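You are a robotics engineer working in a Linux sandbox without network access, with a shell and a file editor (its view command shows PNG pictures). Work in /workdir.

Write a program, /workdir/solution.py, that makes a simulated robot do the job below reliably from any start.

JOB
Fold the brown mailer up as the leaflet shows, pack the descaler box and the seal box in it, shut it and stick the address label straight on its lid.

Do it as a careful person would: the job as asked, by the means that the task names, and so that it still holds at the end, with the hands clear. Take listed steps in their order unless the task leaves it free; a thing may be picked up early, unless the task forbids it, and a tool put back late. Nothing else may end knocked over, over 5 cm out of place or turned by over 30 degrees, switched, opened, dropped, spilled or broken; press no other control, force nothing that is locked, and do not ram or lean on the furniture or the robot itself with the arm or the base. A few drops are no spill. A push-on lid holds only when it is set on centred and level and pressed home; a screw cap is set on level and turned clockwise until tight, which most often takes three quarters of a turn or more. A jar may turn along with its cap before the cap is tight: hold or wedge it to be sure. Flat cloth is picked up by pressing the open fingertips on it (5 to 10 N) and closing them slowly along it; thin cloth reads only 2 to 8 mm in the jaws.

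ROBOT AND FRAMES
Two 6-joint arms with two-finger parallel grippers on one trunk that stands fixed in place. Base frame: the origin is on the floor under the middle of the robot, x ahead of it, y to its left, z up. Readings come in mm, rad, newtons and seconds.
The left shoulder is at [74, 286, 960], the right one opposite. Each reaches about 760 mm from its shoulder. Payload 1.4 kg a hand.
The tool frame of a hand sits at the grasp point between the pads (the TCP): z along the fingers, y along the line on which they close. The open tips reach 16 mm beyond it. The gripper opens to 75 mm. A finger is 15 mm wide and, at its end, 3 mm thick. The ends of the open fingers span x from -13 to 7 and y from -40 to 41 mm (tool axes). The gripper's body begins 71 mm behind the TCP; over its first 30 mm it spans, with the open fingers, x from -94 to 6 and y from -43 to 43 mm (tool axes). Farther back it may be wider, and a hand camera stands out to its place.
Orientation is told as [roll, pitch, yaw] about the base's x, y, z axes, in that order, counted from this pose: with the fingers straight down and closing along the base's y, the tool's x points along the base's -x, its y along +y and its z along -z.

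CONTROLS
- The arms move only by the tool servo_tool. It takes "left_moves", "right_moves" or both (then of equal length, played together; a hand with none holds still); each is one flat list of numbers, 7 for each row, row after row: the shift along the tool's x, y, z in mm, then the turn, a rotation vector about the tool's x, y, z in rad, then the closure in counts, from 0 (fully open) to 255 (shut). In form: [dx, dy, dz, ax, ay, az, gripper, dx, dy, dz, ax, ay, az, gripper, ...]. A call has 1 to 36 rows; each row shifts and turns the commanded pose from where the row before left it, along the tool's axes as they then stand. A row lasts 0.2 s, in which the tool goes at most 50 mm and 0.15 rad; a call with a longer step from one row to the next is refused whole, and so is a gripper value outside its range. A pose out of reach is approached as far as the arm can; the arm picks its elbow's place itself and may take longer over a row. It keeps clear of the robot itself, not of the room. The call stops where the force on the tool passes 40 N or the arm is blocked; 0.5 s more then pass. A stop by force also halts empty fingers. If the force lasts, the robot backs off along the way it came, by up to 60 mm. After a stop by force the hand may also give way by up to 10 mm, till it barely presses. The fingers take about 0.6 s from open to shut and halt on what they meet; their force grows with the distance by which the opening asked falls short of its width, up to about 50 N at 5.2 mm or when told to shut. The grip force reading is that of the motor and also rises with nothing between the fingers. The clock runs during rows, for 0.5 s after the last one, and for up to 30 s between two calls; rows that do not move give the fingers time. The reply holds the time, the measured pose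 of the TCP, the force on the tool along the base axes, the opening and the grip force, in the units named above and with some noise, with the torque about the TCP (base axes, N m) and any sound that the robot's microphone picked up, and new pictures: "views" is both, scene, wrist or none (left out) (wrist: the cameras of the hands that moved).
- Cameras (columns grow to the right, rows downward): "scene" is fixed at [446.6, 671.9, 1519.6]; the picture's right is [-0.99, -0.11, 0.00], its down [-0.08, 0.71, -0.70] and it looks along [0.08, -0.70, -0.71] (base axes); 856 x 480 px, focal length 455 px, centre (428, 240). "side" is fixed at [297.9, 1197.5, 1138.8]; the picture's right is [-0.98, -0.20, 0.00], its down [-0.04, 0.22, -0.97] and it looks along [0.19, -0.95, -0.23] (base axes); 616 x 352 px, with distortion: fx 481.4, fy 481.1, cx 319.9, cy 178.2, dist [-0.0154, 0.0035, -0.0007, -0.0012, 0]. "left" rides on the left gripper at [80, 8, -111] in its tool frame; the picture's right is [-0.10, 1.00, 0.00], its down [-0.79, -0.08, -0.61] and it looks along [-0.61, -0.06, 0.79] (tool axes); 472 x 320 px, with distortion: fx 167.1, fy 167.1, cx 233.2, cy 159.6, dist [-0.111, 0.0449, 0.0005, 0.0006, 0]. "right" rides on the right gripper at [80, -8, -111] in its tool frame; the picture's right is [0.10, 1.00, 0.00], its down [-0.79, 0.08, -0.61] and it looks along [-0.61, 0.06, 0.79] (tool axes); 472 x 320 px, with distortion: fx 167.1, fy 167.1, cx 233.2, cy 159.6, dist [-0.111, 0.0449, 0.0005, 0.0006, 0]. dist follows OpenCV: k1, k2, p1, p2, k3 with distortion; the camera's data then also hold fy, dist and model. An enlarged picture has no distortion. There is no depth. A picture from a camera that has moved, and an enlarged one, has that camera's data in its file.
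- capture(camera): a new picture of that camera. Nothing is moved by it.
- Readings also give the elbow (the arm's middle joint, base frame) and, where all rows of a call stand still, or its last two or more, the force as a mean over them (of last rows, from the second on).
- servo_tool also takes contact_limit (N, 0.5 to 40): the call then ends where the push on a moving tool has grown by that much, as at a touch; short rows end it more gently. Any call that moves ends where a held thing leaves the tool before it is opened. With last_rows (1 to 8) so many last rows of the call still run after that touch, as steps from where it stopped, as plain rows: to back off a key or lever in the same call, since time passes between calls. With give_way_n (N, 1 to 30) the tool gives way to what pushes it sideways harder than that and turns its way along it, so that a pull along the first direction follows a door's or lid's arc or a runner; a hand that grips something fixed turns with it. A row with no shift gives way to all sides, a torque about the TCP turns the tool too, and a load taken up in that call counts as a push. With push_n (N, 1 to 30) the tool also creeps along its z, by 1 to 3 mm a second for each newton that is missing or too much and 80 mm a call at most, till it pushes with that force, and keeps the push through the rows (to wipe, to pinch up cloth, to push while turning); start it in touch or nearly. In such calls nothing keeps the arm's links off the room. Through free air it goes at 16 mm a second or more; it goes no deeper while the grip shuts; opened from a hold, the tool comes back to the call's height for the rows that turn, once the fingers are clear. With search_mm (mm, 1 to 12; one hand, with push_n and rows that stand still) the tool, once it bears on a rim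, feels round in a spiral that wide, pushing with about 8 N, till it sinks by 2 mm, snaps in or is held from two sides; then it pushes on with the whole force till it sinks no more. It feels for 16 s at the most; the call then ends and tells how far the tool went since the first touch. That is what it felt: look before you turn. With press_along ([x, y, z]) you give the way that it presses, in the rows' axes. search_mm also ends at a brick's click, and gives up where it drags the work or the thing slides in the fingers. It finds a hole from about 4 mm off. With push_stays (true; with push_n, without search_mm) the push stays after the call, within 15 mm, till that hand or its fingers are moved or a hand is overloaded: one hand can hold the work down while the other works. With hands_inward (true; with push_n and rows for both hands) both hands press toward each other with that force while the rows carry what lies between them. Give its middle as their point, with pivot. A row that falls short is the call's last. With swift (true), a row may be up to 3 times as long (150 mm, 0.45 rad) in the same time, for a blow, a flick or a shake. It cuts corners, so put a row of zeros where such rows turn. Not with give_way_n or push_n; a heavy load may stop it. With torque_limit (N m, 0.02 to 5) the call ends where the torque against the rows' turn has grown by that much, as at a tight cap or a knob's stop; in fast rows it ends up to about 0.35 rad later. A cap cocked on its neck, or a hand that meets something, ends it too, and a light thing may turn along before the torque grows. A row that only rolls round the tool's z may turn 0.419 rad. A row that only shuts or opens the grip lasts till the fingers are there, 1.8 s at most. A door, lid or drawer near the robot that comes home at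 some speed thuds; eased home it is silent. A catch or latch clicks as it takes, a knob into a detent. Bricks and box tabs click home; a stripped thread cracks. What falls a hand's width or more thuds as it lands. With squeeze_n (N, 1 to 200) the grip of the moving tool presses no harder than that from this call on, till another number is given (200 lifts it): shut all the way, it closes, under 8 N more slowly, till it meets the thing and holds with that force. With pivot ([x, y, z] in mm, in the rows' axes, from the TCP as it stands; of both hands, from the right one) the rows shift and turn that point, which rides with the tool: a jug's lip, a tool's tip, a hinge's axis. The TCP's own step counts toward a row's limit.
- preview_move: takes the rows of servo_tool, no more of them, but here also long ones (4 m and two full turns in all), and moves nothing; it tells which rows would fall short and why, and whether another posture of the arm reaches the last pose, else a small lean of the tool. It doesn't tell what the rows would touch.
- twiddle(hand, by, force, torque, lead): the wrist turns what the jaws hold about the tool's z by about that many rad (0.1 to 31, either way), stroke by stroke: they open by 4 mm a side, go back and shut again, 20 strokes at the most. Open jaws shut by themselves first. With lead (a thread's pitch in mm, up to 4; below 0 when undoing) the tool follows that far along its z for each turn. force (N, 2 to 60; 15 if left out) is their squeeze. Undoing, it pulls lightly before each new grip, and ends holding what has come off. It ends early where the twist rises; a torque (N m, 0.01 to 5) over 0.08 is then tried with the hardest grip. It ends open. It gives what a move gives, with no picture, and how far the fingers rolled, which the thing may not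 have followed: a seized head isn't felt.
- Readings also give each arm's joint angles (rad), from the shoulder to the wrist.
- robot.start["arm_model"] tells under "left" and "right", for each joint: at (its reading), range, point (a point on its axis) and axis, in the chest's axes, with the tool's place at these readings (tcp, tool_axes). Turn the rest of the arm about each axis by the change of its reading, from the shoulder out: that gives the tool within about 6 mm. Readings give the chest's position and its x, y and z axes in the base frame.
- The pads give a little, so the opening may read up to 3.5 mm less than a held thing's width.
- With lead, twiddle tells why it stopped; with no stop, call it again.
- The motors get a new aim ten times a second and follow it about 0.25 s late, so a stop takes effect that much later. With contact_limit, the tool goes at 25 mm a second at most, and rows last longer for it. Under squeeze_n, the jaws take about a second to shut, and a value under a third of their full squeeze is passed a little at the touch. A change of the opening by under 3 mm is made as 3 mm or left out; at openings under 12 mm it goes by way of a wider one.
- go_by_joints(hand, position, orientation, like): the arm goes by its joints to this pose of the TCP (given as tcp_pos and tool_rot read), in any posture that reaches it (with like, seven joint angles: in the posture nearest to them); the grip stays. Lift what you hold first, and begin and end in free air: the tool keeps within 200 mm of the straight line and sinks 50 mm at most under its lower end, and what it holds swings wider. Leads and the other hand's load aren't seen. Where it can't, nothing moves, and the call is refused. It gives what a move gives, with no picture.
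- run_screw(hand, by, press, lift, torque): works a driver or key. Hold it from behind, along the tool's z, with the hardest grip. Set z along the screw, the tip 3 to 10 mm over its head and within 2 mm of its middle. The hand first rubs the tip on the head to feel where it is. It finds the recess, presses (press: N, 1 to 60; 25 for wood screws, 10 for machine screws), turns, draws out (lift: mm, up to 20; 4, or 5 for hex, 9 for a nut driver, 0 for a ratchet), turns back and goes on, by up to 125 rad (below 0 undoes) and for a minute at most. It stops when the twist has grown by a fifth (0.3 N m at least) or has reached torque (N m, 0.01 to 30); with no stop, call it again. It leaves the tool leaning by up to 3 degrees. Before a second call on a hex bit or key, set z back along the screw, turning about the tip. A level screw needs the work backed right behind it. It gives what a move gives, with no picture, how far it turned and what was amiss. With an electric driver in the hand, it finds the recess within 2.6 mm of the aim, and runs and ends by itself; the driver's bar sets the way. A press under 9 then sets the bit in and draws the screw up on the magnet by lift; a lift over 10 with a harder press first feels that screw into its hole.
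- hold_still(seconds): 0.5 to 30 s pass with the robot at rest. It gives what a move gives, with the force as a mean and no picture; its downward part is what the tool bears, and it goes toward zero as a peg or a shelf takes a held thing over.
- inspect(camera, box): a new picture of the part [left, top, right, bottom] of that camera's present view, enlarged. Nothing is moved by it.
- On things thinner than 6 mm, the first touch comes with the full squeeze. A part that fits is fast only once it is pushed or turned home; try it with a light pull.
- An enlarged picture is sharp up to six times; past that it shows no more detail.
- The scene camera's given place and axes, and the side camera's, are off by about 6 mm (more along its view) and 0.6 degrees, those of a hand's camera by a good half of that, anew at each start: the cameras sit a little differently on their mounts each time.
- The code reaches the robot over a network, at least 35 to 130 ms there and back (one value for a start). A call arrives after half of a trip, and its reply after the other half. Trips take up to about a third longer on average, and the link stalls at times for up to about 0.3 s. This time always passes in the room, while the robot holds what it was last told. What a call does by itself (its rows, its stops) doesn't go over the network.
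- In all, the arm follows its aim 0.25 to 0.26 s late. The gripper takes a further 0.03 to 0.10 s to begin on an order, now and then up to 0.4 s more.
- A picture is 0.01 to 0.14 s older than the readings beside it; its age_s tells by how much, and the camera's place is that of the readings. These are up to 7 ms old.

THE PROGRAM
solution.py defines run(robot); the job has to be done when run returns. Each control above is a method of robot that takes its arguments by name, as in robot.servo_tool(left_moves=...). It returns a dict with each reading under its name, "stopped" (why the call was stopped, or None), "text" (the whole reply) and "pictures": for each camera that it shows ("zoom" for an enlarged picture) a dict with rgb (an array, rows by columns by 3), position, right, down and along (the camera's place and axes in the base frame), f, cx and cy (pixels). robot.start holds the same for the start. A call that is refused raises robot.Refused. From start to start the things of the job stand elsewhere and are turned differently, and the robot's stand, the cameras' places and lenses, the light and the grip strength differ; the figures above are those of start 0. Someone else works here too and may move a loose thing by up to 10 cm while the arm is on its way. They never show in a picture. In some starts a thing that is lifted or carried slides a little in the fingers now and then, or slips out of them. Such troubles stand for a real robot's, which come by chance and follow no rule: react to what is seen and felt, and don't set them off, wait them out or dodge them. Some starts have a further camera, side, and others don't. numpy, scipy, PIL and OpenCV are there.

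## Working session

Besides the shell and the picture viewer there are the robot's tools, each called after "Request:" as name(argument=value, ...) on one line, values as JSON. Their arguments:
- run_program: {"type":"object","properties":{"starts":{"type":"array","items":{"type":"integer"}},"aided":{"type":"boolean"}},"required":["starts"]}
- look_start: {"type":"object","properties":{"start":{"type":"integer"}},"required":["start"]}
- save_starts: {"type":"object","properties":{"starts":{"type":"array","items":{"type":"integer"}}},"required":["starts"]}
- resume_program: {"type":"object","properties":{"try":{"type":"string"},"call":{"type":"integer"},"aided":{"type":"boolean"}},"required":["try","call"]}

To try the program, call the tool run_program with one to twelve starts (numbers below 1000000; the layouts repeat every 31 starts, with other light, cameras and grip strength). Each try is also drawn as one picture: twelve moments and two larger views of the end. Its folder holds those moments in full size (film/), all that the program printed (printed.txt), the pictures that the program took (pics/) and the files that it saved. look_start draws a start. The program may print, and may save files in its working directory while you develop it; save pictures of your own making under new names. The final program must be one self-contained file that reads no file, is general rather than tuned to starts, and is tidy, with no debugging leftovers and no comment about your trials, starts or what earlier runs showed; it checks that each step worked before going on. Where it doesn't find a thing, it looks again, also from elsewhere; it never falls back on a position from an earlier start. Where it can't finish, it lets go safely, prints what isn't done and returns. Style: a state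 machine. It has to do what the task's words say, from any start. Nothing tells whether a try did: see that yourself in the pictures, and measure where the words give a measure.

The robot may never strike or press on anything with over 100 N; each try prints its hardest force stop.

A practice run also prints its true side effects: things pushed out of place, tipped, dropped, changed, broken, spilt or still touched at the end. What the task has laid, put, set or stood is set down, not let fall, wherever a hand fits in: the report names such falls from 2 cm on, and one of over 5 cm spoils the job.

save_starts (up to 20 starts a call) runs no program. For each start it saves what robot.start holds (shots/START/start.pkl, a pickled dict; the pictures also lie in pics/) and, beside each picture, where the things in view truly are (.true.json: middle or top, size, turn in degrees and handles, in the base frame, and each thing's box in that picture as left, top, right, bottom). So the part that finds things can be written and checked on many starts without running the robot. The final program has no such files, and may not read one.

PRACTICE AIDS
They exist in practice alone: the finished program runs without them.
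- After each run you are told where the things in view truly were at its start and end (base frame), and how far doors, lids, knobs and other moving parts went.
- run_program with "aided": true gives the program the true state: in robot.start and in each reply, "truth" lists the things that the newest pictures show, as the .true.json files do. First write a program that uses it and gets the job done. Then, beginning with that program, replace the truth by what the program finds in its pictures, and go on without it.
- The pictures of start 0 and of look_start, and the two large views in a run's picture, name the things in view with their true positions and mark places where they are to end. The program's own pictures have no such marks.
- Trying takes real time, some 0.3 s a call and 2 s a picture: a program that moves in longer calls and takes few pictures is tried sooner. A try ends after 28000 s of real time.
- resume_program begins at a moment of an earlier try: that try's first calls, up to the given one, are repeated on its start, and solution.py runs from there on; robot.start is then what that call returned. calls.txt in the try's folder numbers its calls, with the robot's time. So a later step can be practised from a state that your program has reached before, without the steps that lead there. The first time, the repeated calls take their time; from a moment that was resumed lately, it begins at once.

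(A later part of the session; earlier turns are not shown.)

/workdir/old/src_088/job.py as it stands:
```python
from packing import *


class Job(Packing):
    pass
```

```bash
cd /workdir && cat src/skills.py src/job.py
```

```text
from seeing import *

# ---------------------------------------------------------------- what both hands know how to do

CREASE_MOMENT = 0.9  # N mm for each mm of a crease's length
LEAFLET_FOOT = vec(660, -10)  # the leaflet's easel takes up the table beyond this corner
U, V = X, Y
OTHER = {"left": "right", "right": "left"}
DETOURS = sorted((vec(aside, -lift, fold, lift - fold, 0, 0) for aside in (0, 0.3, 0.6) for lift in (0, 0.15, 0.3, 0.5, 0.75)
                  for fold in (0, 0.35, -0.3)), key=np.linalg.norm)


def leaning(along_u, along_v, flat_side):
    """Axes of a hand whose fingers point down and by so many degrees along u and v."""
    return tool_axes(vec(np.tan(np.radians(along_u)), np.tan(np.radians(along_v)), -1), flat_side)


def touching(point, axes, direction, gap=0.0, force=0.0, finger=None):
    """The goal in which the foremost part of the fingertips, or of the one on that side, meets a point and pushes."""
    sides = (-1, 1) if finger is None else (np.sign(axes[:, 1] @ finger),)
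    corners = np.array([(x, s * (gap / 2 + y), TIP[2]) for x in (-7, 7) for s in sides for y in (0, 3)])
    lead = corners @ axes.T @ direction
    weights = np.exp(lead - lead.max())
    return Goal(point, axes, gap, weights @ corners / weights.sum(), force * direction)


class Skills:
    def __init__(self, robot):
        self.hands = Hands(robot)
        self.eyes = Eyes(self.hands)
        self.mailer, self.held, self.at_work, self.calibrated = None, None, (), False
        self.parking = {side: min((vec(-SIGN[side] * heading, 0.0, 1.65, 1.35, np.pi / 2, 0) for heading in (0.8, 1.2, 1.6, 2.0)),
                                  key=lambda joints: self.eyes.share_hidden(arm_spheres(side, joints, OPEN))) for side in SIGN}

    def clearance(self, side, joints, gap, things):
        """The least distance of an arm from the robot, the table, the things on the board and the spheres given."""
        spheres = self.hands[side].spheres(joints, gap)
        beside_board = np.hypot(np.maximum(spheres[:, 1] - 30, 0), np.maximum(spheres[:, 2] - TABLE - 90, 0))
        return min(gap_to_trunk(spheres), gap_between(spheres, things),
                   (np.minimum(spheres[:, 2] - TABLE, beside_board) - spheres[:, 3]).min())

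    def in_the_way(self, side):
        return np.vstack([self.hands[OTHER[side]].spheres()] + ([self.mailer.spheres()] if self.mailer else []))

    def room(self, side, goals, blocks=(), things=None, slack=0.0):
        """The least room of an arm in any of the goals: to the robot, table, blocks and spheres,
        and, with some slack if given, to its own limits, at 100 mm a radian."""
        arm, least = self.hands[side], np.inf
        for goal in goals:
            joints = arm.joints_for(goal)
            miss = np.linalg.norm(arm.goal_at(joints).position - goal.position)
            least = min(least, 100 * min(joint_room(joints) - 0.06, np.sin(joints[4]) - 0.15) - miss + slack)
            if least < -12:
                break
            spheres = arm.spheres(joints, goal.gap)
            thick = spheres[spheres[:, 3] > 11]
            before_leaflet = np.maximum(LEAFLET_FOOT[0] + (thick[:, 2] - TABLE) / 2 - thick[:, 0], LEAFLET_FOOT[1] - thick[:, 1])
            least = min(least, gap_to_trunk(spheres) - 10, (np.minimum(thick[:, 2] - TABLE, before_leaflet) - thick[:, 3]).min(),
                        np.inf if things is None else gap_between(spheres, things) - 10,
                        *(block.gaps(thick).min() for block in blocks))
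        return least

    def lookout(self, side, target, distance, unlike=None, facing=Z):
        """Takes a hand to where its camera sees a point past the other arm, best from above or from where it faces,
        if told so from another side than before, and gives that view; where it cannot get, the scene camera has to do."""
        ray, things, choices = about(Y, -12) @ Z, self.in_the_way(side), []
        other = self.hands[OTHER[side]]
        other = arm_spheres(other.side, other.joints, other.gap)
        for slant, bearing in [(0, 0)] + [(slant, bearing) for slant in (15, 30, 45) for bearing in range(0, 360, 45)]:
            tilt = about(vec(*polar(bearing), 0), slant)
            sight = np.linspace((*target, 40), (*target + distance * tilt[:, 2], 0), 12)
            novelty = 0 if unlike is None else min(30, angle_between(tilt[:, 2], unlike - target))
            worth = novelty / 2 - angle_between(tilt[:, 2], facing) / 3 + min(0, gap_between(sight, other)) / 2
            for heading in range(0, 360, 30):
                axes = tilt @ tool_axes(-Z, vec(*polar(heading), 0)) @ about(Y, 12)
                goal = Goal(target - distance * axes @ ray, axes, OPEN, CAMERA_PLACE[side])
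                room = self.room(side, [goal])
                if room > 5:
                    room = min(room, self.clearance(side, self.hands[side].joints_for(goal), OPEN, things) - 15)
                choices.append((min(room, 25) + worth - 100 * (room < 5), goal))
        merit, goal = max(choices, key=lambda choice: choice[0])
        if merit < -50:
            self.park(side)
            return self.eyes.scene_view(target, distance)
        self.swing(side, goal.held_at(TIP))
        self.hands.wait()
        return self.eyes.hand_view(side)

    def route(self, side, start, end, gap):
        """The joint angles on the least detour that keeps an arm clear between two postures, after the room that it has to spare."""
        things, share, best = self.in_the_way(side), np.linspace(0, 1, 13)[:, None], (-np.inf, None)
        for detour in DETOURS:
            path = start + (end - start) * share + np.sin(np.pi * share) * detour * [-SIGN[side], 1, 1, 1, 1, 1]
            path[1:-1] = np.clip(path[1:-1], JOINT_LOW + 0.08, JOINT_HIGH - 0.08)
            gaps = np.array([self.clearance(side, joints, gap, things) for joints in path])
            spare = (gaps - np.minimum(20, np.minimum(gaps[0] + 60 * share, gaps[-1] + 60 * (1 - share))[:, 0] - 3)).min()
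            step = 2 if abs(end - start).max() < 0.9 else 1
            best = max(best, (spare, list(path[step::step])), key=lambda pair: pair[0])
            if spare >= 0:
                break
        return best

    def swing(self, side, goal):
        """Takes a hand through free air by its joints; where no way is clear, by way of its place of rest."""
        arm, gap = self.hands[side], max(self.hands[side].gap, goal.gap)
        if arm.adrift:
            self.hands.anchor(side)
        start, end, rest = arm.joints_for(arm.goal), arm.joints_for(goal), self.parking[side]
        spare, path = self.route(side, start, end, gap)
        if spare < -3:
            legs = self.route(side, start, rest, gap), self.route(side, rest, end, gap)
            if min(legs[0][0], legs[1][0]) > spare + 3:
                path = legs[0][1] + legs[1][1]
        self.note(f"swing {side} spare {spare:.0f} {len(path)}" * int(spare < 0))
        arm.trim = np.zeros(6)
        self.hands.move(speed=240, turn=42, **{side: [arm.goal_at(joints, gap=goal.gap) for joints in path[:-1]] + [goal]})

    def park(self, *sides):
        for side in sides:
            if not self.parked(side):
                self.swing(side, self.hands[side].goal_at(self.parking[side], gap=0 if self.hands[side].loaded else OPEN))

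    def parked(self, side):
        return abs(self.hands[side].joints - self.parking[side]).max() < 0.2

    def look(self, doubts=(), drift=8.0, least=0.2):
        """Measures where the mailer lies, and the creases in doubt, with every camera that may see it."""
        views = [self.eyes.scene_view(self.mailer.place(0, 30, 0), 300)] + [self.eyes.hand_view(side) for side in SIGN if not self.parked(side)]
        mailer, share = fit_thing(views, self.mailer, dict(doubts), drift)
        self.note_look(views, mailer, share, doubts)
        if share < least:
            raise Trouble("the mailer does not look as it should")
        self.mailer = mailer
        if self.held:
            self.note_hold(*self.held[:2])

    def lies_at(self, spot, within):
        return np.linalg.norm(self.mailer.place.origin - spot.origin) < within

    def note_hold(self, side, spot):
        """Notes where a spot of the floor, and the mailer's heading, lie in the hand that holds it."""
        position, axes = self.hands[side].pose()
        self.held = side, spot, (self.mailer.place(spot) - position) @ axes, self.mailer.place.axes[:, 0] @ axes

    def follow(self):
        """Takes the mailer's place from the hand that holds it."""
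        side, spot, point, heading = self.held
        position, axes = self.hands[side].pose()
        yaw = self.mailer.place.yaw + wrap(np.degrees(np.arctan2(*(axes @ heading)[1::-1])) - self.mailer.place.yaw)
        self.mailer.place = Frame(*(position + axes @ point - about(Z, yaw) @ spot)[:2], yaw)

    def pin(self, side, point, axes, force=14.0, way=None):
        """Presses the fingertips down on a point; they come from above and behind, or the way given."""
        hands, goal = self.hands, touching(point, axes, -Z, force=force)
        free = goal.but(force=(0, 0, 0))
        self.swing(side, free.shifted(90 * unit(Z - axes[:, 2]) if way is None else way))
        hands.move(speed=100, **{side: free.shifted(6 * Z)})
        hands.settle(side, within=2)
        hands.move(speed=25, **{side: goal.but(force=-1.5 * Z)})
        self.bear_down(side, goal)

    def bear_down(self, side, goal):
        """Presses with a hand that is in touch; where its arm counts as blocked by that, a little softer or harder."""
        for share in (1, 0.85, 1.15, 0.7):
            self.hands.move(speed=80, **{side: goal.but(force=share * goal.force)})
            if self.hands[side].goal.force.any():
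                break

    def drag(self, side, target):
        """Draws the mailer along with the hand that pins it."""
        arm, place = self.hands[side], self.mailer.place
        pinned = arm.goal.shifted(target - place.origin)
        self.hands.move(speed=80, **{side: [arm.goal.but(force=-6 * Z), pinned.but(force=2.6 * unit(target - place.origin) - 6 * Z)]})
        self.hands.settle(side, pressed=[Z], within=2)
        self.hands.move(**{side: pinned})
        self.mailer.place = Frame(*target[:2], place.yaw)

    def lift_off(self, side, way=None):
        """Takes the strain off an arm, sideways first, and draws the hand back."""
        arm = self.hands[side]
        free = Goal(*arm.pose(), arm.goal.gap, np.zeros(3)).held_at(arm.goal.at)
        way = 90 * unit(Z - free.axes[:, 2]) if way is None else way
        arm.trim = np.zeros(6)
        self.hands.move(speed=100, **{side: [free.but(force=Z * min(0, arm.goal.force[2]))] * 2 + [free, free.shifted(way)]})

    def let_go(self, side, gap=36, way=None):
        """Takes the strain off an arm, opens its fingers and draws it back: the way given, or else up and away."""
        arm = self.hands[side]
        free = Goal(*arm.pose(), arm.goal.gap, np.zeros(3))
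        other = self.hands[OTHER[side]].spheres()
        least = min(20, gap_between(arm.spheres(), other))

        def clear(way):
            return all(arm.reaches(goal) and gap_between(arm.spheres(arm.joints_for(goal)), other) > least - 3
                       for goal in (free.shifted(way / 3), free.shifted(way)))

        if way is None:
            ways = [78 * unit(Z - free.axes[:, 2]), -70 * free.axes[:, 2], 70 * Z, 60 * unit(SHOULDER[side] + 300 * Z - free.point)]
            way = next(filter(clear, ways), 0 * Z)
        arm.trim, arm.holding = np.zeros(6), arm.loaded
        self.hands.move(speed=80, **{side: free})
        self.hands.move(dwell=2, **{side: free.but(gap=gap)})
        self.hands.move(**{side: free.shifted(way, gap=gap)})

    def release(self):
        """The hand that holds the mailer lets it go."""
        held, self.held = self.held, None
        if held:
            self.let_go(held[0])

    def clear_hands(self):
        """Both hands let go of the mailer and go to rest; what one carries, it keeps."""
        for side, arm in self.hands.arms.items():
            if not self.parked(side) and not (self.held and self.held[0] == side):
                self.let_go(side, 0 if arm.loaded else min(OPEN, arm.gap + 24))
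        self.release()
        self.park("left", "right")

    def scoop(self, side, panel, edge, axes, degrees, push, gap=OPEN, follow=1.0, curl=0.0):
        """Lifts a panel off the table: the pad of one open finger presses against its edge and rises with it."""
        hands, place = self.hands, self.mailer.place
        _, hinge, outward, _ = PANELS[panel]
        hinge = place(*(vec(*edge) - outward[:2] * ((vec(*edge) - hinge) @ outward[:2])), CARD / 2)
        outward = place.axes @ outward
        lowest = touching(hinge, axes, -Z, gap).at
        at = vec(lowest[0], np.sign(axes[:, 1] @ outward) * gap / 2, TIP[2])
        goal = Goal(place(*edge, max(0, (axes @ (at - lowest))[2])), axes, gap, at)
        beside = goal.shifted(7 * outward)
        self.swing(side, beside.shifted(60 * unit(Z - axes[:, 2])))
        hands.move(speed=100, **{side: beside.shifted(8 * Z)})
        hands.settle(side, within=1.5)
        hands.move(speed=40, **{side: [beside.but(force=-3 * Z), goal.but(force=-3 * Z - push * outward)]})
        self.show("on edge", side)
        lift, crease = CREASE_MOMENT * crease_length(panel) / np.linalg.norm(goal.point - hinge), np.cross(outward, Z)
        path = []
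        for angle in np.linspace(0, degrees, 7)[1:]:
            turn = about(crease, angle)
            point = hinge + turn @ (goal.point - hinge) * (1 - curl * (angle / degrees) ** 2)
            force = turn @ ((1 + lift * min(1, angle / 15)) * Z - push * outward)
            path.append(goal.but(point=point, axes=about(crease, follow * angle) @ axes, force=force))
        hands.move(speed=200, turn=42, **{side: path})
        self.show("scooped", side)
        eased = hands[side].goal.but(force=(0, 0, 0))
        hands.move(speed=60, **{side: [eased, eased.shifted(turn @ (25 * outward + 10 * Z))]})

    def pushing(self, panel, spot, axes, angle, gap=0.0, off=0.0, finger=None):
        """The goal in which the fingertips hold a panel at an angle by a spot on its underside, or stand off from it."""
        _, hinge, outward, _ = PANELS[panel]
        turn, shift = Mailer(self.mailer.place, {**self.mailer.angles, panel: angle}).poses()[panel]
        force = 0.0 if off else CREASE_MOMENT * crease_length(panel) / ((vec(*spot) - hinge) @ outward[:2])
        return touching(turn @ vec(*spot, -off) + shift, axes, turn[:, 2], gap, force, finger)

    def calibration_goals(self, side, count):
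        """Postures, as unlike each other as can be, from which the hand's camera sees the blank."""
        arm, place, choices = self.hands[side], self.mailer.place, []
        dice = np.random.default_rng(0)
        for _ in range(100000):
            if len(choices) == 150:
                break
            point = place(dice.uniform(-170, 130), dice.uniform(-170, 200), dice.uniform(45, 130))
            axes = rotation(vec(dice.uniform(-0.9, 0.9), dice.uniform(-0.8, 0.3), 0)) @ about(Z, dice.uniform(-150, 150)) @ tool_axes(-Z, -X)
            goal = Goal(point, axes, OPEN)
            eye, look = goal.position + axes @ CAMERA_PLACE[side], axes @ CAMERA_AXES[side][:, 2]
            if look[2] > -0.55 or np.linalg.norm(eye + look * (TABLE - eye[2]) / look[2] - place(0, 50, 0)) > 150:
                continue
            joints = arm.joints_for(goal)
            spheres = arm_spheres(side, joints, OPEN)
            floor = TABLE + np.where(spheres[:, 1] < 90, 115, 35)
            if joint_room(joints) > 0.15 and gap_to_trunk(spheres) > 30 and (spheres[:, 2] - spheres[:, 3] > floor).all():
                choices.append((joints, goal))
        weight = vec(2, 1.5, 1, 1, 1.3, 0.5)
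        chosen = [min(choices, key=lambda choice: abs(choice[0][4] - np.pi / 2) + abs(choice[0][5]) - 2 * joint_room(choice[0]))]
        while len(chosen) < count:
            chosen.append(max(choices, key=lambda choice: min(np.linalg.norm((choice[0] - c[0]) * weight) for c in chosen)))
        return [chosen[0][1]] + [goal for _, goal in sorted(chosen[1:], key=lambda choice: choice[0][5])]

    def calibrate(self):
        """Measures the arms' and the cameras' errors against the flat blank."""
        hands, eyes = self.hands, self.eyes
        eyes.scene_error = np.zeros(6), eyes.scene.position
        for side in SIGN:
            hands[side].errors = np.zeros_like(hands[side].errors)
        scene = eyes.scene_view(self.mailer.place(0, 70, 0), 330)
        in_scene, _ = find_blank(scene.camera)
        place, sightings, mounts = in_scene, [], {}
        self.mailer = Mailer(place)
        for side in SIGN:
            arm, shots = hands[side], []
            goals = self.calibration_goals(side, 11)
            for goal in goals:
                self.swing(side, goal)
                hands.wait()
                camera = eyes.picture(side)
                shots.append((camera, joints_of_picture(arm, camera)))
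            self.park(side)
            brightest = shots[0][0].placed(np.zeros(3), np.eye(3))
            brightest.image = np.percentile([camera.image for camera, _ in shots], 75, axis=0)
            mounts[side] = fit_mount(side, brightest)
            if mounts[side] is None:
                raise Trouble(f"the {side} hand's fingers were not seen")
            hidden = hand_mask(in_hand(brightest, side, mounts[side]), OPEN)
            for camera, joints in shots:
                pivot = arm.pose_at(joints, arm.errors)[0]
                found = locate_camera(true_camera(arm, camera, joints, arm.errors), place, hidden, pivot)
                if found:
                    seen = found[0].placed(place.local(found[0].position), place.axes.T @ found[0].axes)
                    sightings.append((side, joints, place.local(pivot), seen, found[1]))
                    place, misses = fit_arms(hands, sightings, mounts, place)
            if sum(sighting[0] == side for sighting in sightings) < 7 or np.median(misses) > 2.5:
                raise Trouble(f"the {side} arm could not be measured against the blank")
        pivot, (after, _) = in_scene.origin, find_blank(eyes.scene_view(in_scene(0, 70, 0), 330).camera)
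        if np.linalg.norm(after.origin - pivot) > 6 or abs(after.yaw - in_scene.yaw) > 2:
            raise Trouble("the mailer was moved while the arms were measured")
        rough = np.r_[place.origin - pivot, 0, 0, np.radians(place.yaw - in_scene.yaw)]
        points, ways = blank_outline()
        moved = scene.camera.moved(rough, pivot)
        fit = fit_camera(moved, moved.warmth(), place(points), ways @ place.axes.T, place.origin,
                         vec(3, 3, 10, 0.012, 0.012, 0.005), (6, 4, 3, 2), scene.hidden | moved.dark(2))
        true, given = moved.moved(fit[0], place.origin), eyes.scene
        eyes.scene_error = np.r_[true.position - given.position, rotation_vector(true.axes @ scene.camera.axes.T @ rotation(eyes.scene_error[0][3:]))], given.position
        self.mailer, self.calibrated = Mailer(place), True
from packing import *

# ---------------------------------------------------------------- the state machine

MOST_VISITS, MOST_TROUBLES = 16, 4
MOST_ASKEW = 6.0


class Job(Packing):
    """Each state looks at how things stand, does its step if that is still to do, and names the state that follows.
    After trouble the hands let go, the mailer is looked over, and the same state is entered anew."""

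    def work(self, state):
        troubled, visits, troubles = False, Counter(), Counter()
        while state and visits[state] < MOST_VISITS and troubles[state] < MOST_TROUBLES:
            visits[state] += 1
            try:
                if troubled:
                    self.recover()
                self.mark(state.__name__)
                state, troubled = state(), False
            except (Trouble, ValueError, self.hands.robot.Refused) as trouble:
                print(f"Trouble in {state.__name__.replace('_', ' ')}: {trouble}")
                self.note_trouble()
                troubles[state] += 1
                troubled = True
        if state:
            print(f"Not done: {state.__name__.replace('_', ' ')}, and the steps after it")
        self.leave()

    def recover(self):
        self.clear_hands()
        if not self.at_work:
            self.find_blank()
        if self.calibrated:
            self.look(drift=30, least=0)
            self.lookout("left", self.mailer.place(0, 0, 30), 340)
            self.look(dict.fromkeys(self.at_work, 40), 20, least=0)
            self.look(dict.fromkeys(self.at_work, 12), least=0.25)
            self.park("left")

    def leave(self):
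        for step in (self.clear_hands, self.put_back):
            try:
                step()
            except (Trouble, self.hands.robot.Refused) as trouble:
                print(f"Not done: taking the hands clear ({trouble})")

    def fetching(self):
        self.find_blank()
        if self.lies_at(TURNING_SPOT, 30):
            return self.calibrating
        self.slide_blank(TURNING_SPOT)
        return self.fetching

    def calibrating(self):
        if not self.lies_at(TURNING_SPOT, 45):
            return self.fetching
        self.calibrate()
        return self.placing

    def placing(self):
        self.at_work, yaw = (), self.mailer.place.yaw
        if abs(yaw - WALL_SPOT.yaw) < 9:
            if self.lies_at(WALL_SPOT, 35):
                return self.raising_back
            self.park("right")
            self.slide_blank(WALL_SPOT)
        elif not self.lies_at(TURNING_SPOT, 60):
            self.park("right")
            self.slide_blank(TURNING_SPOT)
        elif yaw < -60:
            self.turn_blank(-48, vec(-205, 57, 0), -V)
        else:
            s = np.sign(WALL_SPOT.yaw - yaw)
            self.turn_blank(WALL_SPOT.yaw, vec(s * 83, 265, 0), -s * U)
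        self.look(drift=20)
        return self.placing

    def raising_back(self):
        self.at_work, angles = ("back", "lid", "flap"), self.mailer.angles
        if angles["back"] > 80:
            return self.raising_front
        if not self.lies_at(WALL_SPOT, 45):
            self.slide_blank(WALL_SPOT)
            self.look(drift=20)
        self.raise_back_wall()
        return self.raising_back

    def raising_front(self):
        self.at_work = "front", "back", "lid"
        if self.mailer.angles["front"] > 62:
            self.park("right")
            return self.folding_right_ears
        if self.mailer.angles["front"] < 33:
            self.wedge_front_wall()
            self.lift_front_wall()
        if self.mailer.angles["front"] < 33:
            raise Trouble("the front wall was not lifted")
        self.overfold_front_wall()
        return self.raising_front

    def folding_right_ears(self):
        self.at_work = "front", "back", "right back ear", "right front ear"
        self.hold_front(-62, 0.43)
        self.carry(Frame(385, 285, -86))
        self.fold_ears("right")
        return self.raising_right_side

    def raising_right_side(self):
        self.at_work = "right outer", "right rim", "right inner"
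        if self.mailer.angles["right outer"] > 32:
            return self.rolling_right_side
        self.hold_front(-62, 0.43)
        self.carry(Frame(400, 335, -86))
        if not self.ears_are_in("right"):
            return self.folding_right_ears
        self.raise_side("right", ROLLING_SPOT)
        return self.raising_right_side if self.mailer.angles["right outer"] > 32 else self.folding_right_ears

    def rolling_right_side(self):
        self.hold_front(-62, 0.43)
        self.carry(ROLLING_SPOT)
        self.roll_side("right")
        return self.folding_left_ears

    def folding_left_ears(self):
        self.at_work = "lid", "left back ear", "left front ear"
        self.hold_side("right")
        self.carry(LEFT_SIDE_SPOT)
        self.fold_ears("left")
        return self.raising_left_side

    def raising_left_side(self):
        self.at_work = "left outer", "left rim", "left inner"
        if self.mailer.angles["left outer"] > 32:
            return self.rolling_left_side
        self.hold_side("right")
        self.carry(LEFT_SIDE_SPOT)
        if not self.ears_are_in("left"):
            return self.folding_left_ears
        self.raise_side("left")
        return self.raising_left_side if self.mailer.angles["left outer"] > 32 else self.folding_left_ears

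    def rolling_left_side(self):
        self.hold_side("right")
        self.carry(LEFT_SIDE_SPOT)
        self.roll_side("left")
        return self.placing_for_packing

    def placing_for_packing(self):
        self.at_work = ("lid",)
        self.hold_side("left")
        self.park("right")
        self.carry(Frame(430, 172, -55), 2)
        self.clear_hands()
        self.look({"lid": 8})
        return self.surveying

    def surveying(self):
        self.find_label()
        self.find(SEALS)
        return self.packing

    def packing(self):
        left_out = [carton for carton in (DESCALER, SEALS) if carton.name not in self.packed]
        if not left_out:
            return self.placing_for_wings
        if not self.hands["right"].loaded and not any(self.fetch(carton) for carton in left_out):
            raise Trouble(f"the {left_out[0].name} lies out of reach")
        if self.hands["right"].loaded:
            self.put()
        return self.packing

    def placing_for_wings(self):
        self.park("right")
        self.look({"lid": 8})
        self.hold_side("left")
        self.carry(Frame(415, 225, -56), 2)
        return self.folding_left_wing

    def folding_left_wing(self):
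        self.at_work = "lid", "left wing"
        if self.mailer.angles["left wing"] > 72:
            return self.folding_right_wing
        self.hold_side("right")
        self.carry(self.mailer.place, 10)
        self.fold_wing("left")
        return self.folding_left_wing

    def folding_right_wing(self):
        self.at_work = "lid", "right wing"
        if self.mailer.angles["right wing"] > 72:
            return self.folding_flap
        self.hold_front(-48, 1.15)
        self.park("right")
        self.carry(Frame(402, 165, -88))
        self.fold_wing("right")
        return self.folding_right_wing

    def folding_flap(self):
        self.at_work = "lid", "flap"
        if self.mailer.angles["flap"] > 40:
            return self.placing_for_lid
        self.hold_front(-48, 1.15)
        self.carry(Frame(380, 156, -90), within=6)
        self.crease_flap("right")
        return self.folding_flap

    def placing_for_lid(self):
        self.park("right")
        self.hold_front(-48, 1.15)
        self.carry(Frame(380, 202, -84), 2)
        self.release()
        self.look({"lid": 10, "flap": 15})
        return self.shutting

    def shutting(self):
        if self.mailer.angles["lid"] > 82:
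            return self.peeling_label
        if self.mailer.angles["lid"] < 20:
            self.lean_lid()
        else:
            self.tuck_lid()
        return self.shutting

    def peeling_label(self):
        self.at_work = ("lid",)
        self.find_label()
        self.park("left", "right")
        self.peel()
        return self.sticking_label

    def sticking_label(self):
        side = self.label_plan[0]
        if self.label_is_on_feeder():
            self.hands[side].unload()
            return self.peeling_label
        if self.hands[side].loaded:
            self.stick()
        return self.pressing_label

    def pressing_label(self):
        place = self.label_on_lid()
        if place is None:
            return self.peeling_label
        self.dab(place)
        return self.checking

    def checking(self):
        place = self.label_on_lid()
        self.park("left", "right")
        self.look({"lid": 15})
        if self.mailer.angles["lid"] < 80:
            print("Not done: the lid has come open again")
        if place is None or abs(wrap(place.yaw - self.mailer.place.yaw, 180)) > MOST_ASKEW:
            print("Not done: the label does not lie straight on the lid")


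def run(robot):
    job = Job(robot)
    job.work(job.fetching)
```

```bash
cd /workdir && sed -n 1,330p src/folding.py
```

```text
from skills import *

# ---------------------------------------------------------------- folding and shutting the mailer

TURNING_SPOT, WALL_SPOT = Frame(395, 280, 0), Frame(410, 235, 10)
ROLLING_SPOT, LEFT_SIDE_SPOT = Frame(388, 250, -78), Frame(410, 225, -84)
HOLD_DOWN, EAR_IS_IN = 15.0, 25.0
PALM = vec(6, 0, -67)
EAR_KNOTS = (-36, 40, 100, 150)
EAR_STROKES = {  # how far back a right ear may stand and where it is touched; at each knot, the fingers' lean and where their flat side faces
    "back": (-46, (141, 96), ((-54, 20, 276), (-47, 25, 268), (-46, 42, 233), (-54, 55, 214))),
    "front": (-3, (136, -98), ((-46, 3, 249), (-46, 12, 249), (-46, 45, 249), (-62, 30, 249))),
}
LIFT_KNOTS = (20, 34, 46, 58, 66, 78)
LIFT_STROKE = (  # at each knot, the fingers' lean along u and v, their opening, and the share of the force that goes toward the crease
    (18, 56, 68, 0), (28, 49, 60, 0), (34, 42, 51, 0), (36, 36, 44, 0), (36, 49, 42, 0.2), (36, 58, 42, 0.3))
ROLL = (  # the inner and the outer fingertip, and the force, each outward and upward
    ((180, 88), (207, 72), (0, 0)), ((150, 105), (187, 77), (-1, 0)), ((105, 120), (150, 73), (-1.5, 0)),
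    ((63, 108), (116, 55), (-2, -1.5)), ((45, 85), (99, 40), (-2, -3)), ((42, 64), (99, 38), (-1, -2.5)),
    ((48, 40), (99, 30), (-1, -2)), ((54, 20), (99, 20), (-1, -2)), ((56, 8), (99, 9), (-1, -2)))
TUCK = (  # the lid's and the flap's angle, the fingers' lean and slack, and the force backward and downward
    (42, 78, 0, 20, 1.3, 1.6), (46, 92, 3, 10, 2.2, 2), (48, 106, 10, 5, 2.8, 2), (50, 118, 18, 3, 3, 1.8),
    (58, 118, 26, 2, 2.4, 2.2), (66, 120, 33, 2, 2, 2.6), (72, 124, 36, 2, 1.5, 3))
ROLL_ANEW = (((125, 98), (162, 36), (0, 0)), ((100, 102), (135, 42), (-1, 0)), ((65, 100), (108, 42), (-2, -1))) + ROLL[4:]


class Folding(Skills):
    def __init__(self, robot):
        super().__init__(robot)
        self.clicks_before, self.fixtures = {}, []

    def find_blank(self):
        """Looks for the flat mailer with the scene camera, and failing that with a hand's."""
        self.park("left", "right")
        for side, spot in ((None, None), ("left", (430, 200)), ("right", (430, 0)), ("left", (400, 350))):
            view = self.lookout(side, vec(*spot, TABLE), 400) if side else self.eyes.scene_view()
            place, score = find_blank(view.camera)
            self.park("left", "right")
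            if score > 0.45:
                self.mailer = Mailer(place)
                return
        raise Trouble("the flat mailer was not found")

    def slide_blank(self, target):
        self.pin("left", self.mailer.place(0, 0, CARD), tool_axes(-Z, -X), force=6)
        self.drag("left", target.origin)
        self.lift_off("left")

    def turn_blank(self, yaw, spot, way):
        """The right hand pins the middle of the floor and the left one pushes a spot of the blank's edge round it."""
        hands, place = self.hands, self.mailer.place
        outward = unit((place.origin - SHOULDER["right"]) * [1, 1, 0])
        self.pin("right", place(0, 0, CARD), tool_axes(1.1 * outward - Z, np.cross(outward, Z)), force=6)

        def on_edge(frame, off=0.0, force=0.0):
            point, push = frame(spot - off * way), frame.axes @ way
            away = (point - SHOULDER["left"]) * [1, 1, 0]
            axes = tool_axes(unit(away) * np.clip((np.linalg.norm(away) - 380) / 350, 0, 1) - Z, -away)
            goal = touching(point, axes, -Z, force=3)
            return goal.shifted(-push * (push @ axes @ (touching(point, axes, push).at - goal.at)), force=goal.force + force * push)

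        self.pin("left", on_edge(place, 10).point, on_edge(place, 10).axes, force=3)
        frames = [Frame(*place.origin[:2], angle) for angle in np.linspace(place.yaw, yaw, 2 + int(abs(yaw - place.yaw) / 8))]
        hands.move(speed=80, left=[on_edge(frame, force=3) for frame in frames])
        hands.settle("left", pressed=[Z], within=3)
        self.show("turned", "left", "right")
        self.lift_off("left")
        self.lift_off("right")
        self.mailer.place = frames[-1]

    def wall_pusher(self, panel, across, radius, lean):
        """The goals in which a fingertip pushes a wall over; its lean and its distance from the crease go by the angle."""
        def pushing(angle, force=0.0, off=0.0):
            spot = across, PANELS[panel][2][1] * (HALF_DEPTH + radius(angle))
            goal = self.pushing(panel, spot, self.mailer.place.axes @ lean(angle), angle, off=off)
            return goal.but(force=force * unit(goal.force)) if force else goal

        return pushing

    def crush(self, force, rest):
        """Presses a folded-over wall down till the left fingertip has sunk to a share of its height."""
        arm, heights = self.hands["left"], []
        for share in (0.55, 0.8, 0.95) + (1,) * 13:
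            self.hands.press(dwell=2, left=share * force)
            heights.append(arm.point(arm.goal.at)[2] - TABLE - CARD)
            self.show(f"press {share} {self.mailer.place.local(arm.point(arm.goal.at)).round()}", "left")
            if heights[-1] < rest * heights[0]:
                break

    def raise_back_wall(self):
        """Lifts the lid's edge, slips a finger under it up to the back wall, and presses that wall over toward the floor."""
        hands, place = self.hands, self.mailer.place
        self.swing("left", Goal(place(0, FLAP_EDGE + 30, 110), place.axes @ leaning(0, -5, -U), OPEN))
        self.pin("right", place(0, 2, CARD), place.axes @ leaning(33, 28, -U), force=9)
        self.bear_down("right", hands["right"].goal.but(force=place.axes @ vec(0, 1.5, -11)))
        if self.mailer.point("flap", 0, FLAP_EDGE)[2] < TABLE + 25:
            self.scoop("left", "back", (0, FLAP_EDGE), place.axes @ leaning(0, -5, -U), 44, 4.5, curl=0.04)
            self.mailer.angles.update(lid=12)
            self.look({"flap": 10, "lid": 15, "back": 5})
        if self.mailer.point("flap", 0, FLAP_EDGE)[2] < TABLE + 9:
            raise Trouble("the lid was not lifted off the table")
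        place = self.mailer.place

        def wedge(radius, degrees, askew, lean, force=(0, 0, 0)):
            along, up = polar(degrees)
            return Goal(place(0, HALF_DEPTH + radius * along, radius * up), place.axes @ about(Z, askew) @ leaning(0, -lean, -U), force=place.axes @ force)

        hands.move(left=[wedge(280, 30, 20, 20), wedge(265, 6, 25, 42), wedge(255, 2, 25, 45), wedge(205, 3, 22, 50),
                         wedge(185, 20, 18, 52), wedge(165, 48, 10, 55)])
        hands.move(speed=100, left=[wedge(110, 38, 5, 58), wedge(82, 12, 0, 58)])
        hands.settle("left", within=2)
        hands.move(speed=60, left=[wedge(70, 3, 0, 58, (0, 0, -1)), wedge(50, 3, 0, 58, (0, -2, -1))])
        pushing = self.wall_pusher("back", 0, lambda angle: np.interp(angle, (100, 130), (52, 60)),
                                   lambda angle: leaning(0, -np.interp(angle, (110, 135, 150), (58, 46, 22)), -U))
        for angle, force in ((20, 4), (45, 4), (75, 4), (100, 5), (120, 7), (135, 9)):
            hands.track("left", [pushing(angle, force)])
            self.show(f"push {angle}", "left")
        hands.press(left=place.axes @ vec(0, -2.5, -9))
        self.lift_off("right", place.axes @ vec(-20, -130, 70))
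        self.park("right")
        self.show("unpinned", "left")
        hands.move(left=hands["left"].goal.but(axes=pushing(150).axes))
        self.crush(place.axes @ vec(0, -7.5, -30), 0.47)
        hands.move(speed=100, left=[pushing(150, 10), pushing(135, 3)] + [pushing(angle, off=2) for angle in (115, 90, 70)])
        self.lift_off("left", place.axes @ vec(0, 75, 0))
        self.mailer.angles.update({"back": 90, "lid": -10, "left back ear": -36, "right back ear": -36})
        self.mailer.place = place.moved(*-25 * place.axes[:2, 1], 0)
        self.look({"back": 20, "lid": 15, "flap": 10}, 20)

    def wedge_front_wall(self):
        """The left hand tips the mailer by its lid, so that a right finger gets under the front wall."""
        hands, place = self.hands, self.mailer.place
        axes, flap = place.axes, self.mailer.poses()["flap"][0]
        grip = self.mailer.gripping("flap", (0, 268), 0.5 * U, 50)
        self.swing("left", grip.shifted(75 * flap[:, 1]))
        hands.settle("left", within=2)
        hands.move(left=grip)
        self.close_on("left", grip, squeeze=25)
        shift = vec(0, 295 - place.origin[1], 0)
        self.mailer.place = place = place.moved(*shift[:2], 0)
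        down = grip.shifted(shift, gap=0)
        hands.move(speed=80, left=[grip.shifted(10 * Z, gap=0), down.turned(place(-120, 0, 0), about(axes[:, 1], -10)).shifted(6 * Z)])
        hands.settle("left", within=3)
        self.show("lifted", "left")

        def wedge(v):
            return touching(place(-24, v, 1), axes @ leaning(8, 58, -U), -Z, OPEN)

        self.swing("right", wedge(-145).shifted(70 * Z))
        hands.move(right=wedge(-142).shifted(2 * Z))
        hands.settle("right", within=2)
        hands.move(speed=60, right=wedge(-108).but(force=axes @ vec(0, 1, -1)))
        self.show("under", "right")
        hands.move(speed=60, left=down)
        hands["left"].holding = False
        hands.move(dwell=3, left=down.but(gap=50))
        hands.move(left=down.shifted(70 * flap[:, 1], gap=50))
        self.look({"front": 10, "back": 5, "lid": 5}, 15)

    def pin_floor(self):
        if not self.hands["left"].goal.force.any():
            place = self.mailer.place
            self.pin("left", place(28, 13, CARD), place.axes @ leaning(0, 4, -U), force=18, way=place.axes @ vec(0, -48, 170))
            self.show("pinned", "left", "right")

    def lift_front_wall(self):
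        """With the floor pinned, the right finger's pad lifts the front wall by its edge, and its tip then pushes it past upright.
        It does so in short strokes that each end eased, and their force goes by how readily the wall follows."""
        hands, arm, place = self.hands, self.hands["right"], self.mailer.place
        self.pin_floor()

        def lifting(angle, stage, force=0.0, off=0.0):
            along_u, along_v, gap, inward = (np.interp(stage, LIFT_KNOTS, values) for values in zip(*LIFT_STROKE))
            goal = self.pushing("front", (-24, -HALF_DEPTH - 51), place.axes @ leaning(along_u, along_v, -U), angle, gap, off, -Z)
            along, up = polar(angle)
            return goal.but(force=force * place.axes @ vec(0, up + inward * along, along - inward * up))

        angle, stage, force = 10, 0, 4.0
        for _ in range(24):
            stage = max(stage + 3, angle + 10)
            strokes = [lifting(angle + 10, stage, less) for less in np.arange(force, 0.5, -0.25)]
            goal = min(strokes, key=lambda goal: max(arm.strain(goal), MOST_LIFT))
            hands.move(speed=80, turn=25, right=[strokes[0]] * 3 + [goal])
            arm.correct([goal.force], gain=0.5)
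            _, v, height = place.local(arm.point(goal.at))
            reached = np.degrees(np.arctan2(height, -HALF_DEPTH - v))
            angle, force = reached, np.clip(force + (angle + 8 - reached) / 12, 3, 8)
            self.show(f"lift {angle:.0f} {stage:.0f} {force:.1f}", "right")
            if angle > 90:
                break
        arm.trim, rest = np.zeros(6), lifting(angle / 2, 100, off=3)
        hands.move(right=[lifting(0.75 * angle, 100, 2), rest, rest.shifted(-50 * rest.axes[:, 2])])
        self.mailer.angles["front"] = angle / 2
        self.look({"front": 10}, 6)

    def overfold_front_wall(self):
        """With the floor pinned, the shut right fingers push the front wall so far over that it springs back to nearly upright."""
        hands, start = self.hands, self.mailer.angles["front"]
        self.pin_floor()
        pushing = self.wall_pusher("front", -24, lambda angle: 53,
                                   lambda angle: leaning(np.interp(angle, (40, 120), (8, 32)), np.interp(angle, (70, 130), (58, 45)), -U))
        ready = pushing(start, off=7)
        behind = ready.shifted(-45 * ready.axes[:, 2])
        if self.parked("right"):
            self.swing("right", behind.shifted(40 * Z))
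        hands.move(dwell=2, right=behind)
        hands.settle("right", within=3, tries=2)
        hands.move(right=ready)
        hands.settle("right", within=2)
        self.show("again", "right")
        for angle, force in ((70, 2), (90, 4), (110, 5.5), (128, 6.5), (138, 8)):
            hands.track("right", [pushing(angle, force)])
            self.show(f"push {angle}", "right")
        hands["right"].trim = np.zeros(6)
        hands.move(speed=80, right=[pushing(128, 3)] + [pushing(angle, off=2) for angle in (110, 90, 72, 60)])
        self.lift_off("right", self.mailer.place.axes @ vec(-20, -40, 90))
        self.lift_off("left", 110 * Z)
        self.mailer.angles.update({"front": 73, "left front ear": -3, "right front ear": -3})
        self.look({"front": 20, "back": 6, "lid": 8}, 12)

    def close_on(self, side, goal, least=1.2, squeeze=40):
        self.hands.move(dwell=5, options={"squeeze_n": squeeze}, **{side: goal.but(gap=0)})
        if self.hands[side].gap < least:
            raise Trouble(f"the {side} hand closed on nothing")
        self.hands[side].holding = True

    def take_over(self, side, grip, way, least, spot):
        """A hand comes down along a wall and closes on it; the hand that held the mailer till then lets go."""
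        self.swing(side, grip.shifted(1.6 * way))
        self.hands.move(speed=100, **{side: grip.shifted(way)})
        self.hands.settle(side, within=1.5)
        self.hands.move(speed=80, **{side: grip})
        self.hands.settle(side, within=1.5)
        self.close_on(side, grip, least)
        self.release()
        self.note_hold(side, spot)

    def hold_front(self, across, skew):
        """The left hand takes the front wall, unless it holds the mailer already, and sets that wall upright."""
        if self.held and self.held[0] == "left":
            return
        mailer, spot = self.mailer, vec(across, -HALF_DEPTH, 0)
        grip = mailer.gripping("front", (across, -103), skew * U, 36)
        self.take_over("left", grip, -50 * mailer.poses()["front"][0][:, 1], 1.2, spot)
        turn = about(mailer.place.axes[:, 0], mailer.angles["front"] - 90)
        self.hands.move(speed=60, left=grip.turned(mailer.point("front", *spot[:2]), turn, gap=0))
        mailer.angles["front"] = 90
        self.note_hold("left", spot)

    def hold_side(self, side):
        """A hand takes the rolled wall on its side, unless it holds the mailer already."""
        if not (self.held and self.held[0] == side):
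            place, spot = self.mailer.place, SIGN[side] * 95 * U
            self.take_over(side, Goal(place(spot + vec(0, -10, 25)), place.axes @ leaning(0, 36, -V), 34), 55 * Z, 6, spot)

    def carry(self, target, press=HOLD_DOWN, helped=False, within=20.0):
        """The hand that holds the mailer sets it in a place, unless it lies there, and presses it on the table; the other may go along."""
        hands, place, side = self.hands, self.mailer.place, self.held[0]
        goals = {side: hands[side].goal.but(force=(0, 0, 0))}
        if helped:
            goals[OTHER[side]] = hands[OTHER[side]].goal
        shift, turn = target.origin - place.origin, target.yaw - place.yaw
        if self.lies_at(target, within) and abs(turn) < within / 4:
            return hands.move(speed=60, **{side: goals[side].but(force=-press * Z)})
        places = [place.moved(*shift[:2] * t, turn * t).raised(5) for t in np.linspace(0, 1, 2 + int(abs(turn) / 15))]
        self.mailer.place = target
        hands.move(speed=100, turn=30, **{hand: [goal.carried(place, there) for there in places] for hand, goal in goals.items()})
        hands.settle(side, within=1.5)
        goals[side] = goals[side].but(force=-press * Z)
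        hands.move(speed=40, **{hand: goal.carried(place, target) for hand, goal in goals.items()})
        self.show("set down", side)

    def fold_ears(self, side):
        self.look({"back": 5, "lid": 5, f"{side} back ear": 8, f"{side} front ear": 8})
        self.fold_ear(side, "back")
        self.fold_ear(side, "front")

    def ears_are_in(self, side):
        """An ear that still stands out shows against the table; one that is in hardly shows at all."""
        ears = f"{side} back ear", f"{side} front ear"
        self.look({"back": 8, "lid": 4, **dict.fromkeys(ears, 45)})
        folded = [ear for ear in ears if self.mailer.angles[ear] > EAR_IS_IN]
        self.mailer.angles.update(dict.fromkeys(folded, 83))
        return len(folded) == 2

    def fold_ear(self, side, wall, most=150):
        """Sweeps an ear round with the closed fingertips, so far that it springs back to about square."""
        hands, s, ear = self.hands, SIGN[side], f"{side} {wall} ear"
        start, (u, v), leans = EAR_STROKES[wall]

        def pushing(angle, off=0.0):
            along_u, along_v, facing = (np.interp(angle, EAR_KNOTS, values) for values in zip(*leans))
            axes = self.mailer.place.axes @ leaning(s * along_u, along_v, vec(*polar(facing), 0) * [s, 1, 1])
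            return self.pushing(ear, (s * u, v - (angle - 60) / 20 * (wall == "back")), axes, angle, off=off)

        self.follow()
        ready = pushing(start, 14)
        beside = ready.shifted(self.mailer.place.axes @ vec(s * 12, 10, 4) * (wall == "back"))
        self.swing(side, ready.shifted(-70 * ready.axes[:, 2] + 15 * Z))
        hands.move(speed=100, **{side: beside.shifted(-35 * ready.axes[:, 2])})
        hands.settle(side, within=2)
        hands.move(speed=100, **{side: [beside, ready]})
        self.show("ready", side)
        for angles in np.array_split(np.linspace(start, most, 14), 5):
            self.follow()
            hands.move(speed=70, **{side: [pushing(angle) for angle in angles]})
            hands[side].correct(gain=0.5)
            self.show(f"ear {angles[-1]:.0f}", side)
        hands.settle(side, within=1.5, tries=2)
        self.show("most", side)
        hands.move(speed=80, **{side: [pushing(angle, 2) for angle in (most - 15, 105, 85)]})
        self.lift_off(side, -70 * hands[side].goal.axes[:, 2])
        self.mailer.angles[ear] = 0.54 * most

    def raise_side(self, side, target=None):
        """Scoops up a side's inner wall, grips it, and draws the outer wall up by it while the mailer slides to the target."""
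        hands, holder, s = self.hands, OTHER[side], SIGN[side]
        self.follow()
        down, place, skew, inner = hands[holder].goal, self.mailer.place, 0.65 * V, f"{side} inner"

        def folded(outer, rolled):
            return self.mailer.folded({f"{side} outer": outer, f"{side} rim": rolled / 2, inner: rolled / 2})

        outward, axes = s * place.axes[:, 0], folded(8, 54).gripping(inner, (0, 0), skew).axes

        def on_edge(angle, gap, off=0.0):
            along, up = polar(angle)
            force = min(1.6, angle / 15) * (along * Z - up * outward) - 1.5 * along * (along * outward + up * Z)
            return Goal(place(s * (164 + (66 + off) * along), -8, 14 - 4 * up + 66 * up), axes, gap,
                        vec(0, np.sign(axes[:, 1] @ outward) * gap / 2, 6), 0 * Z if off else force)
```

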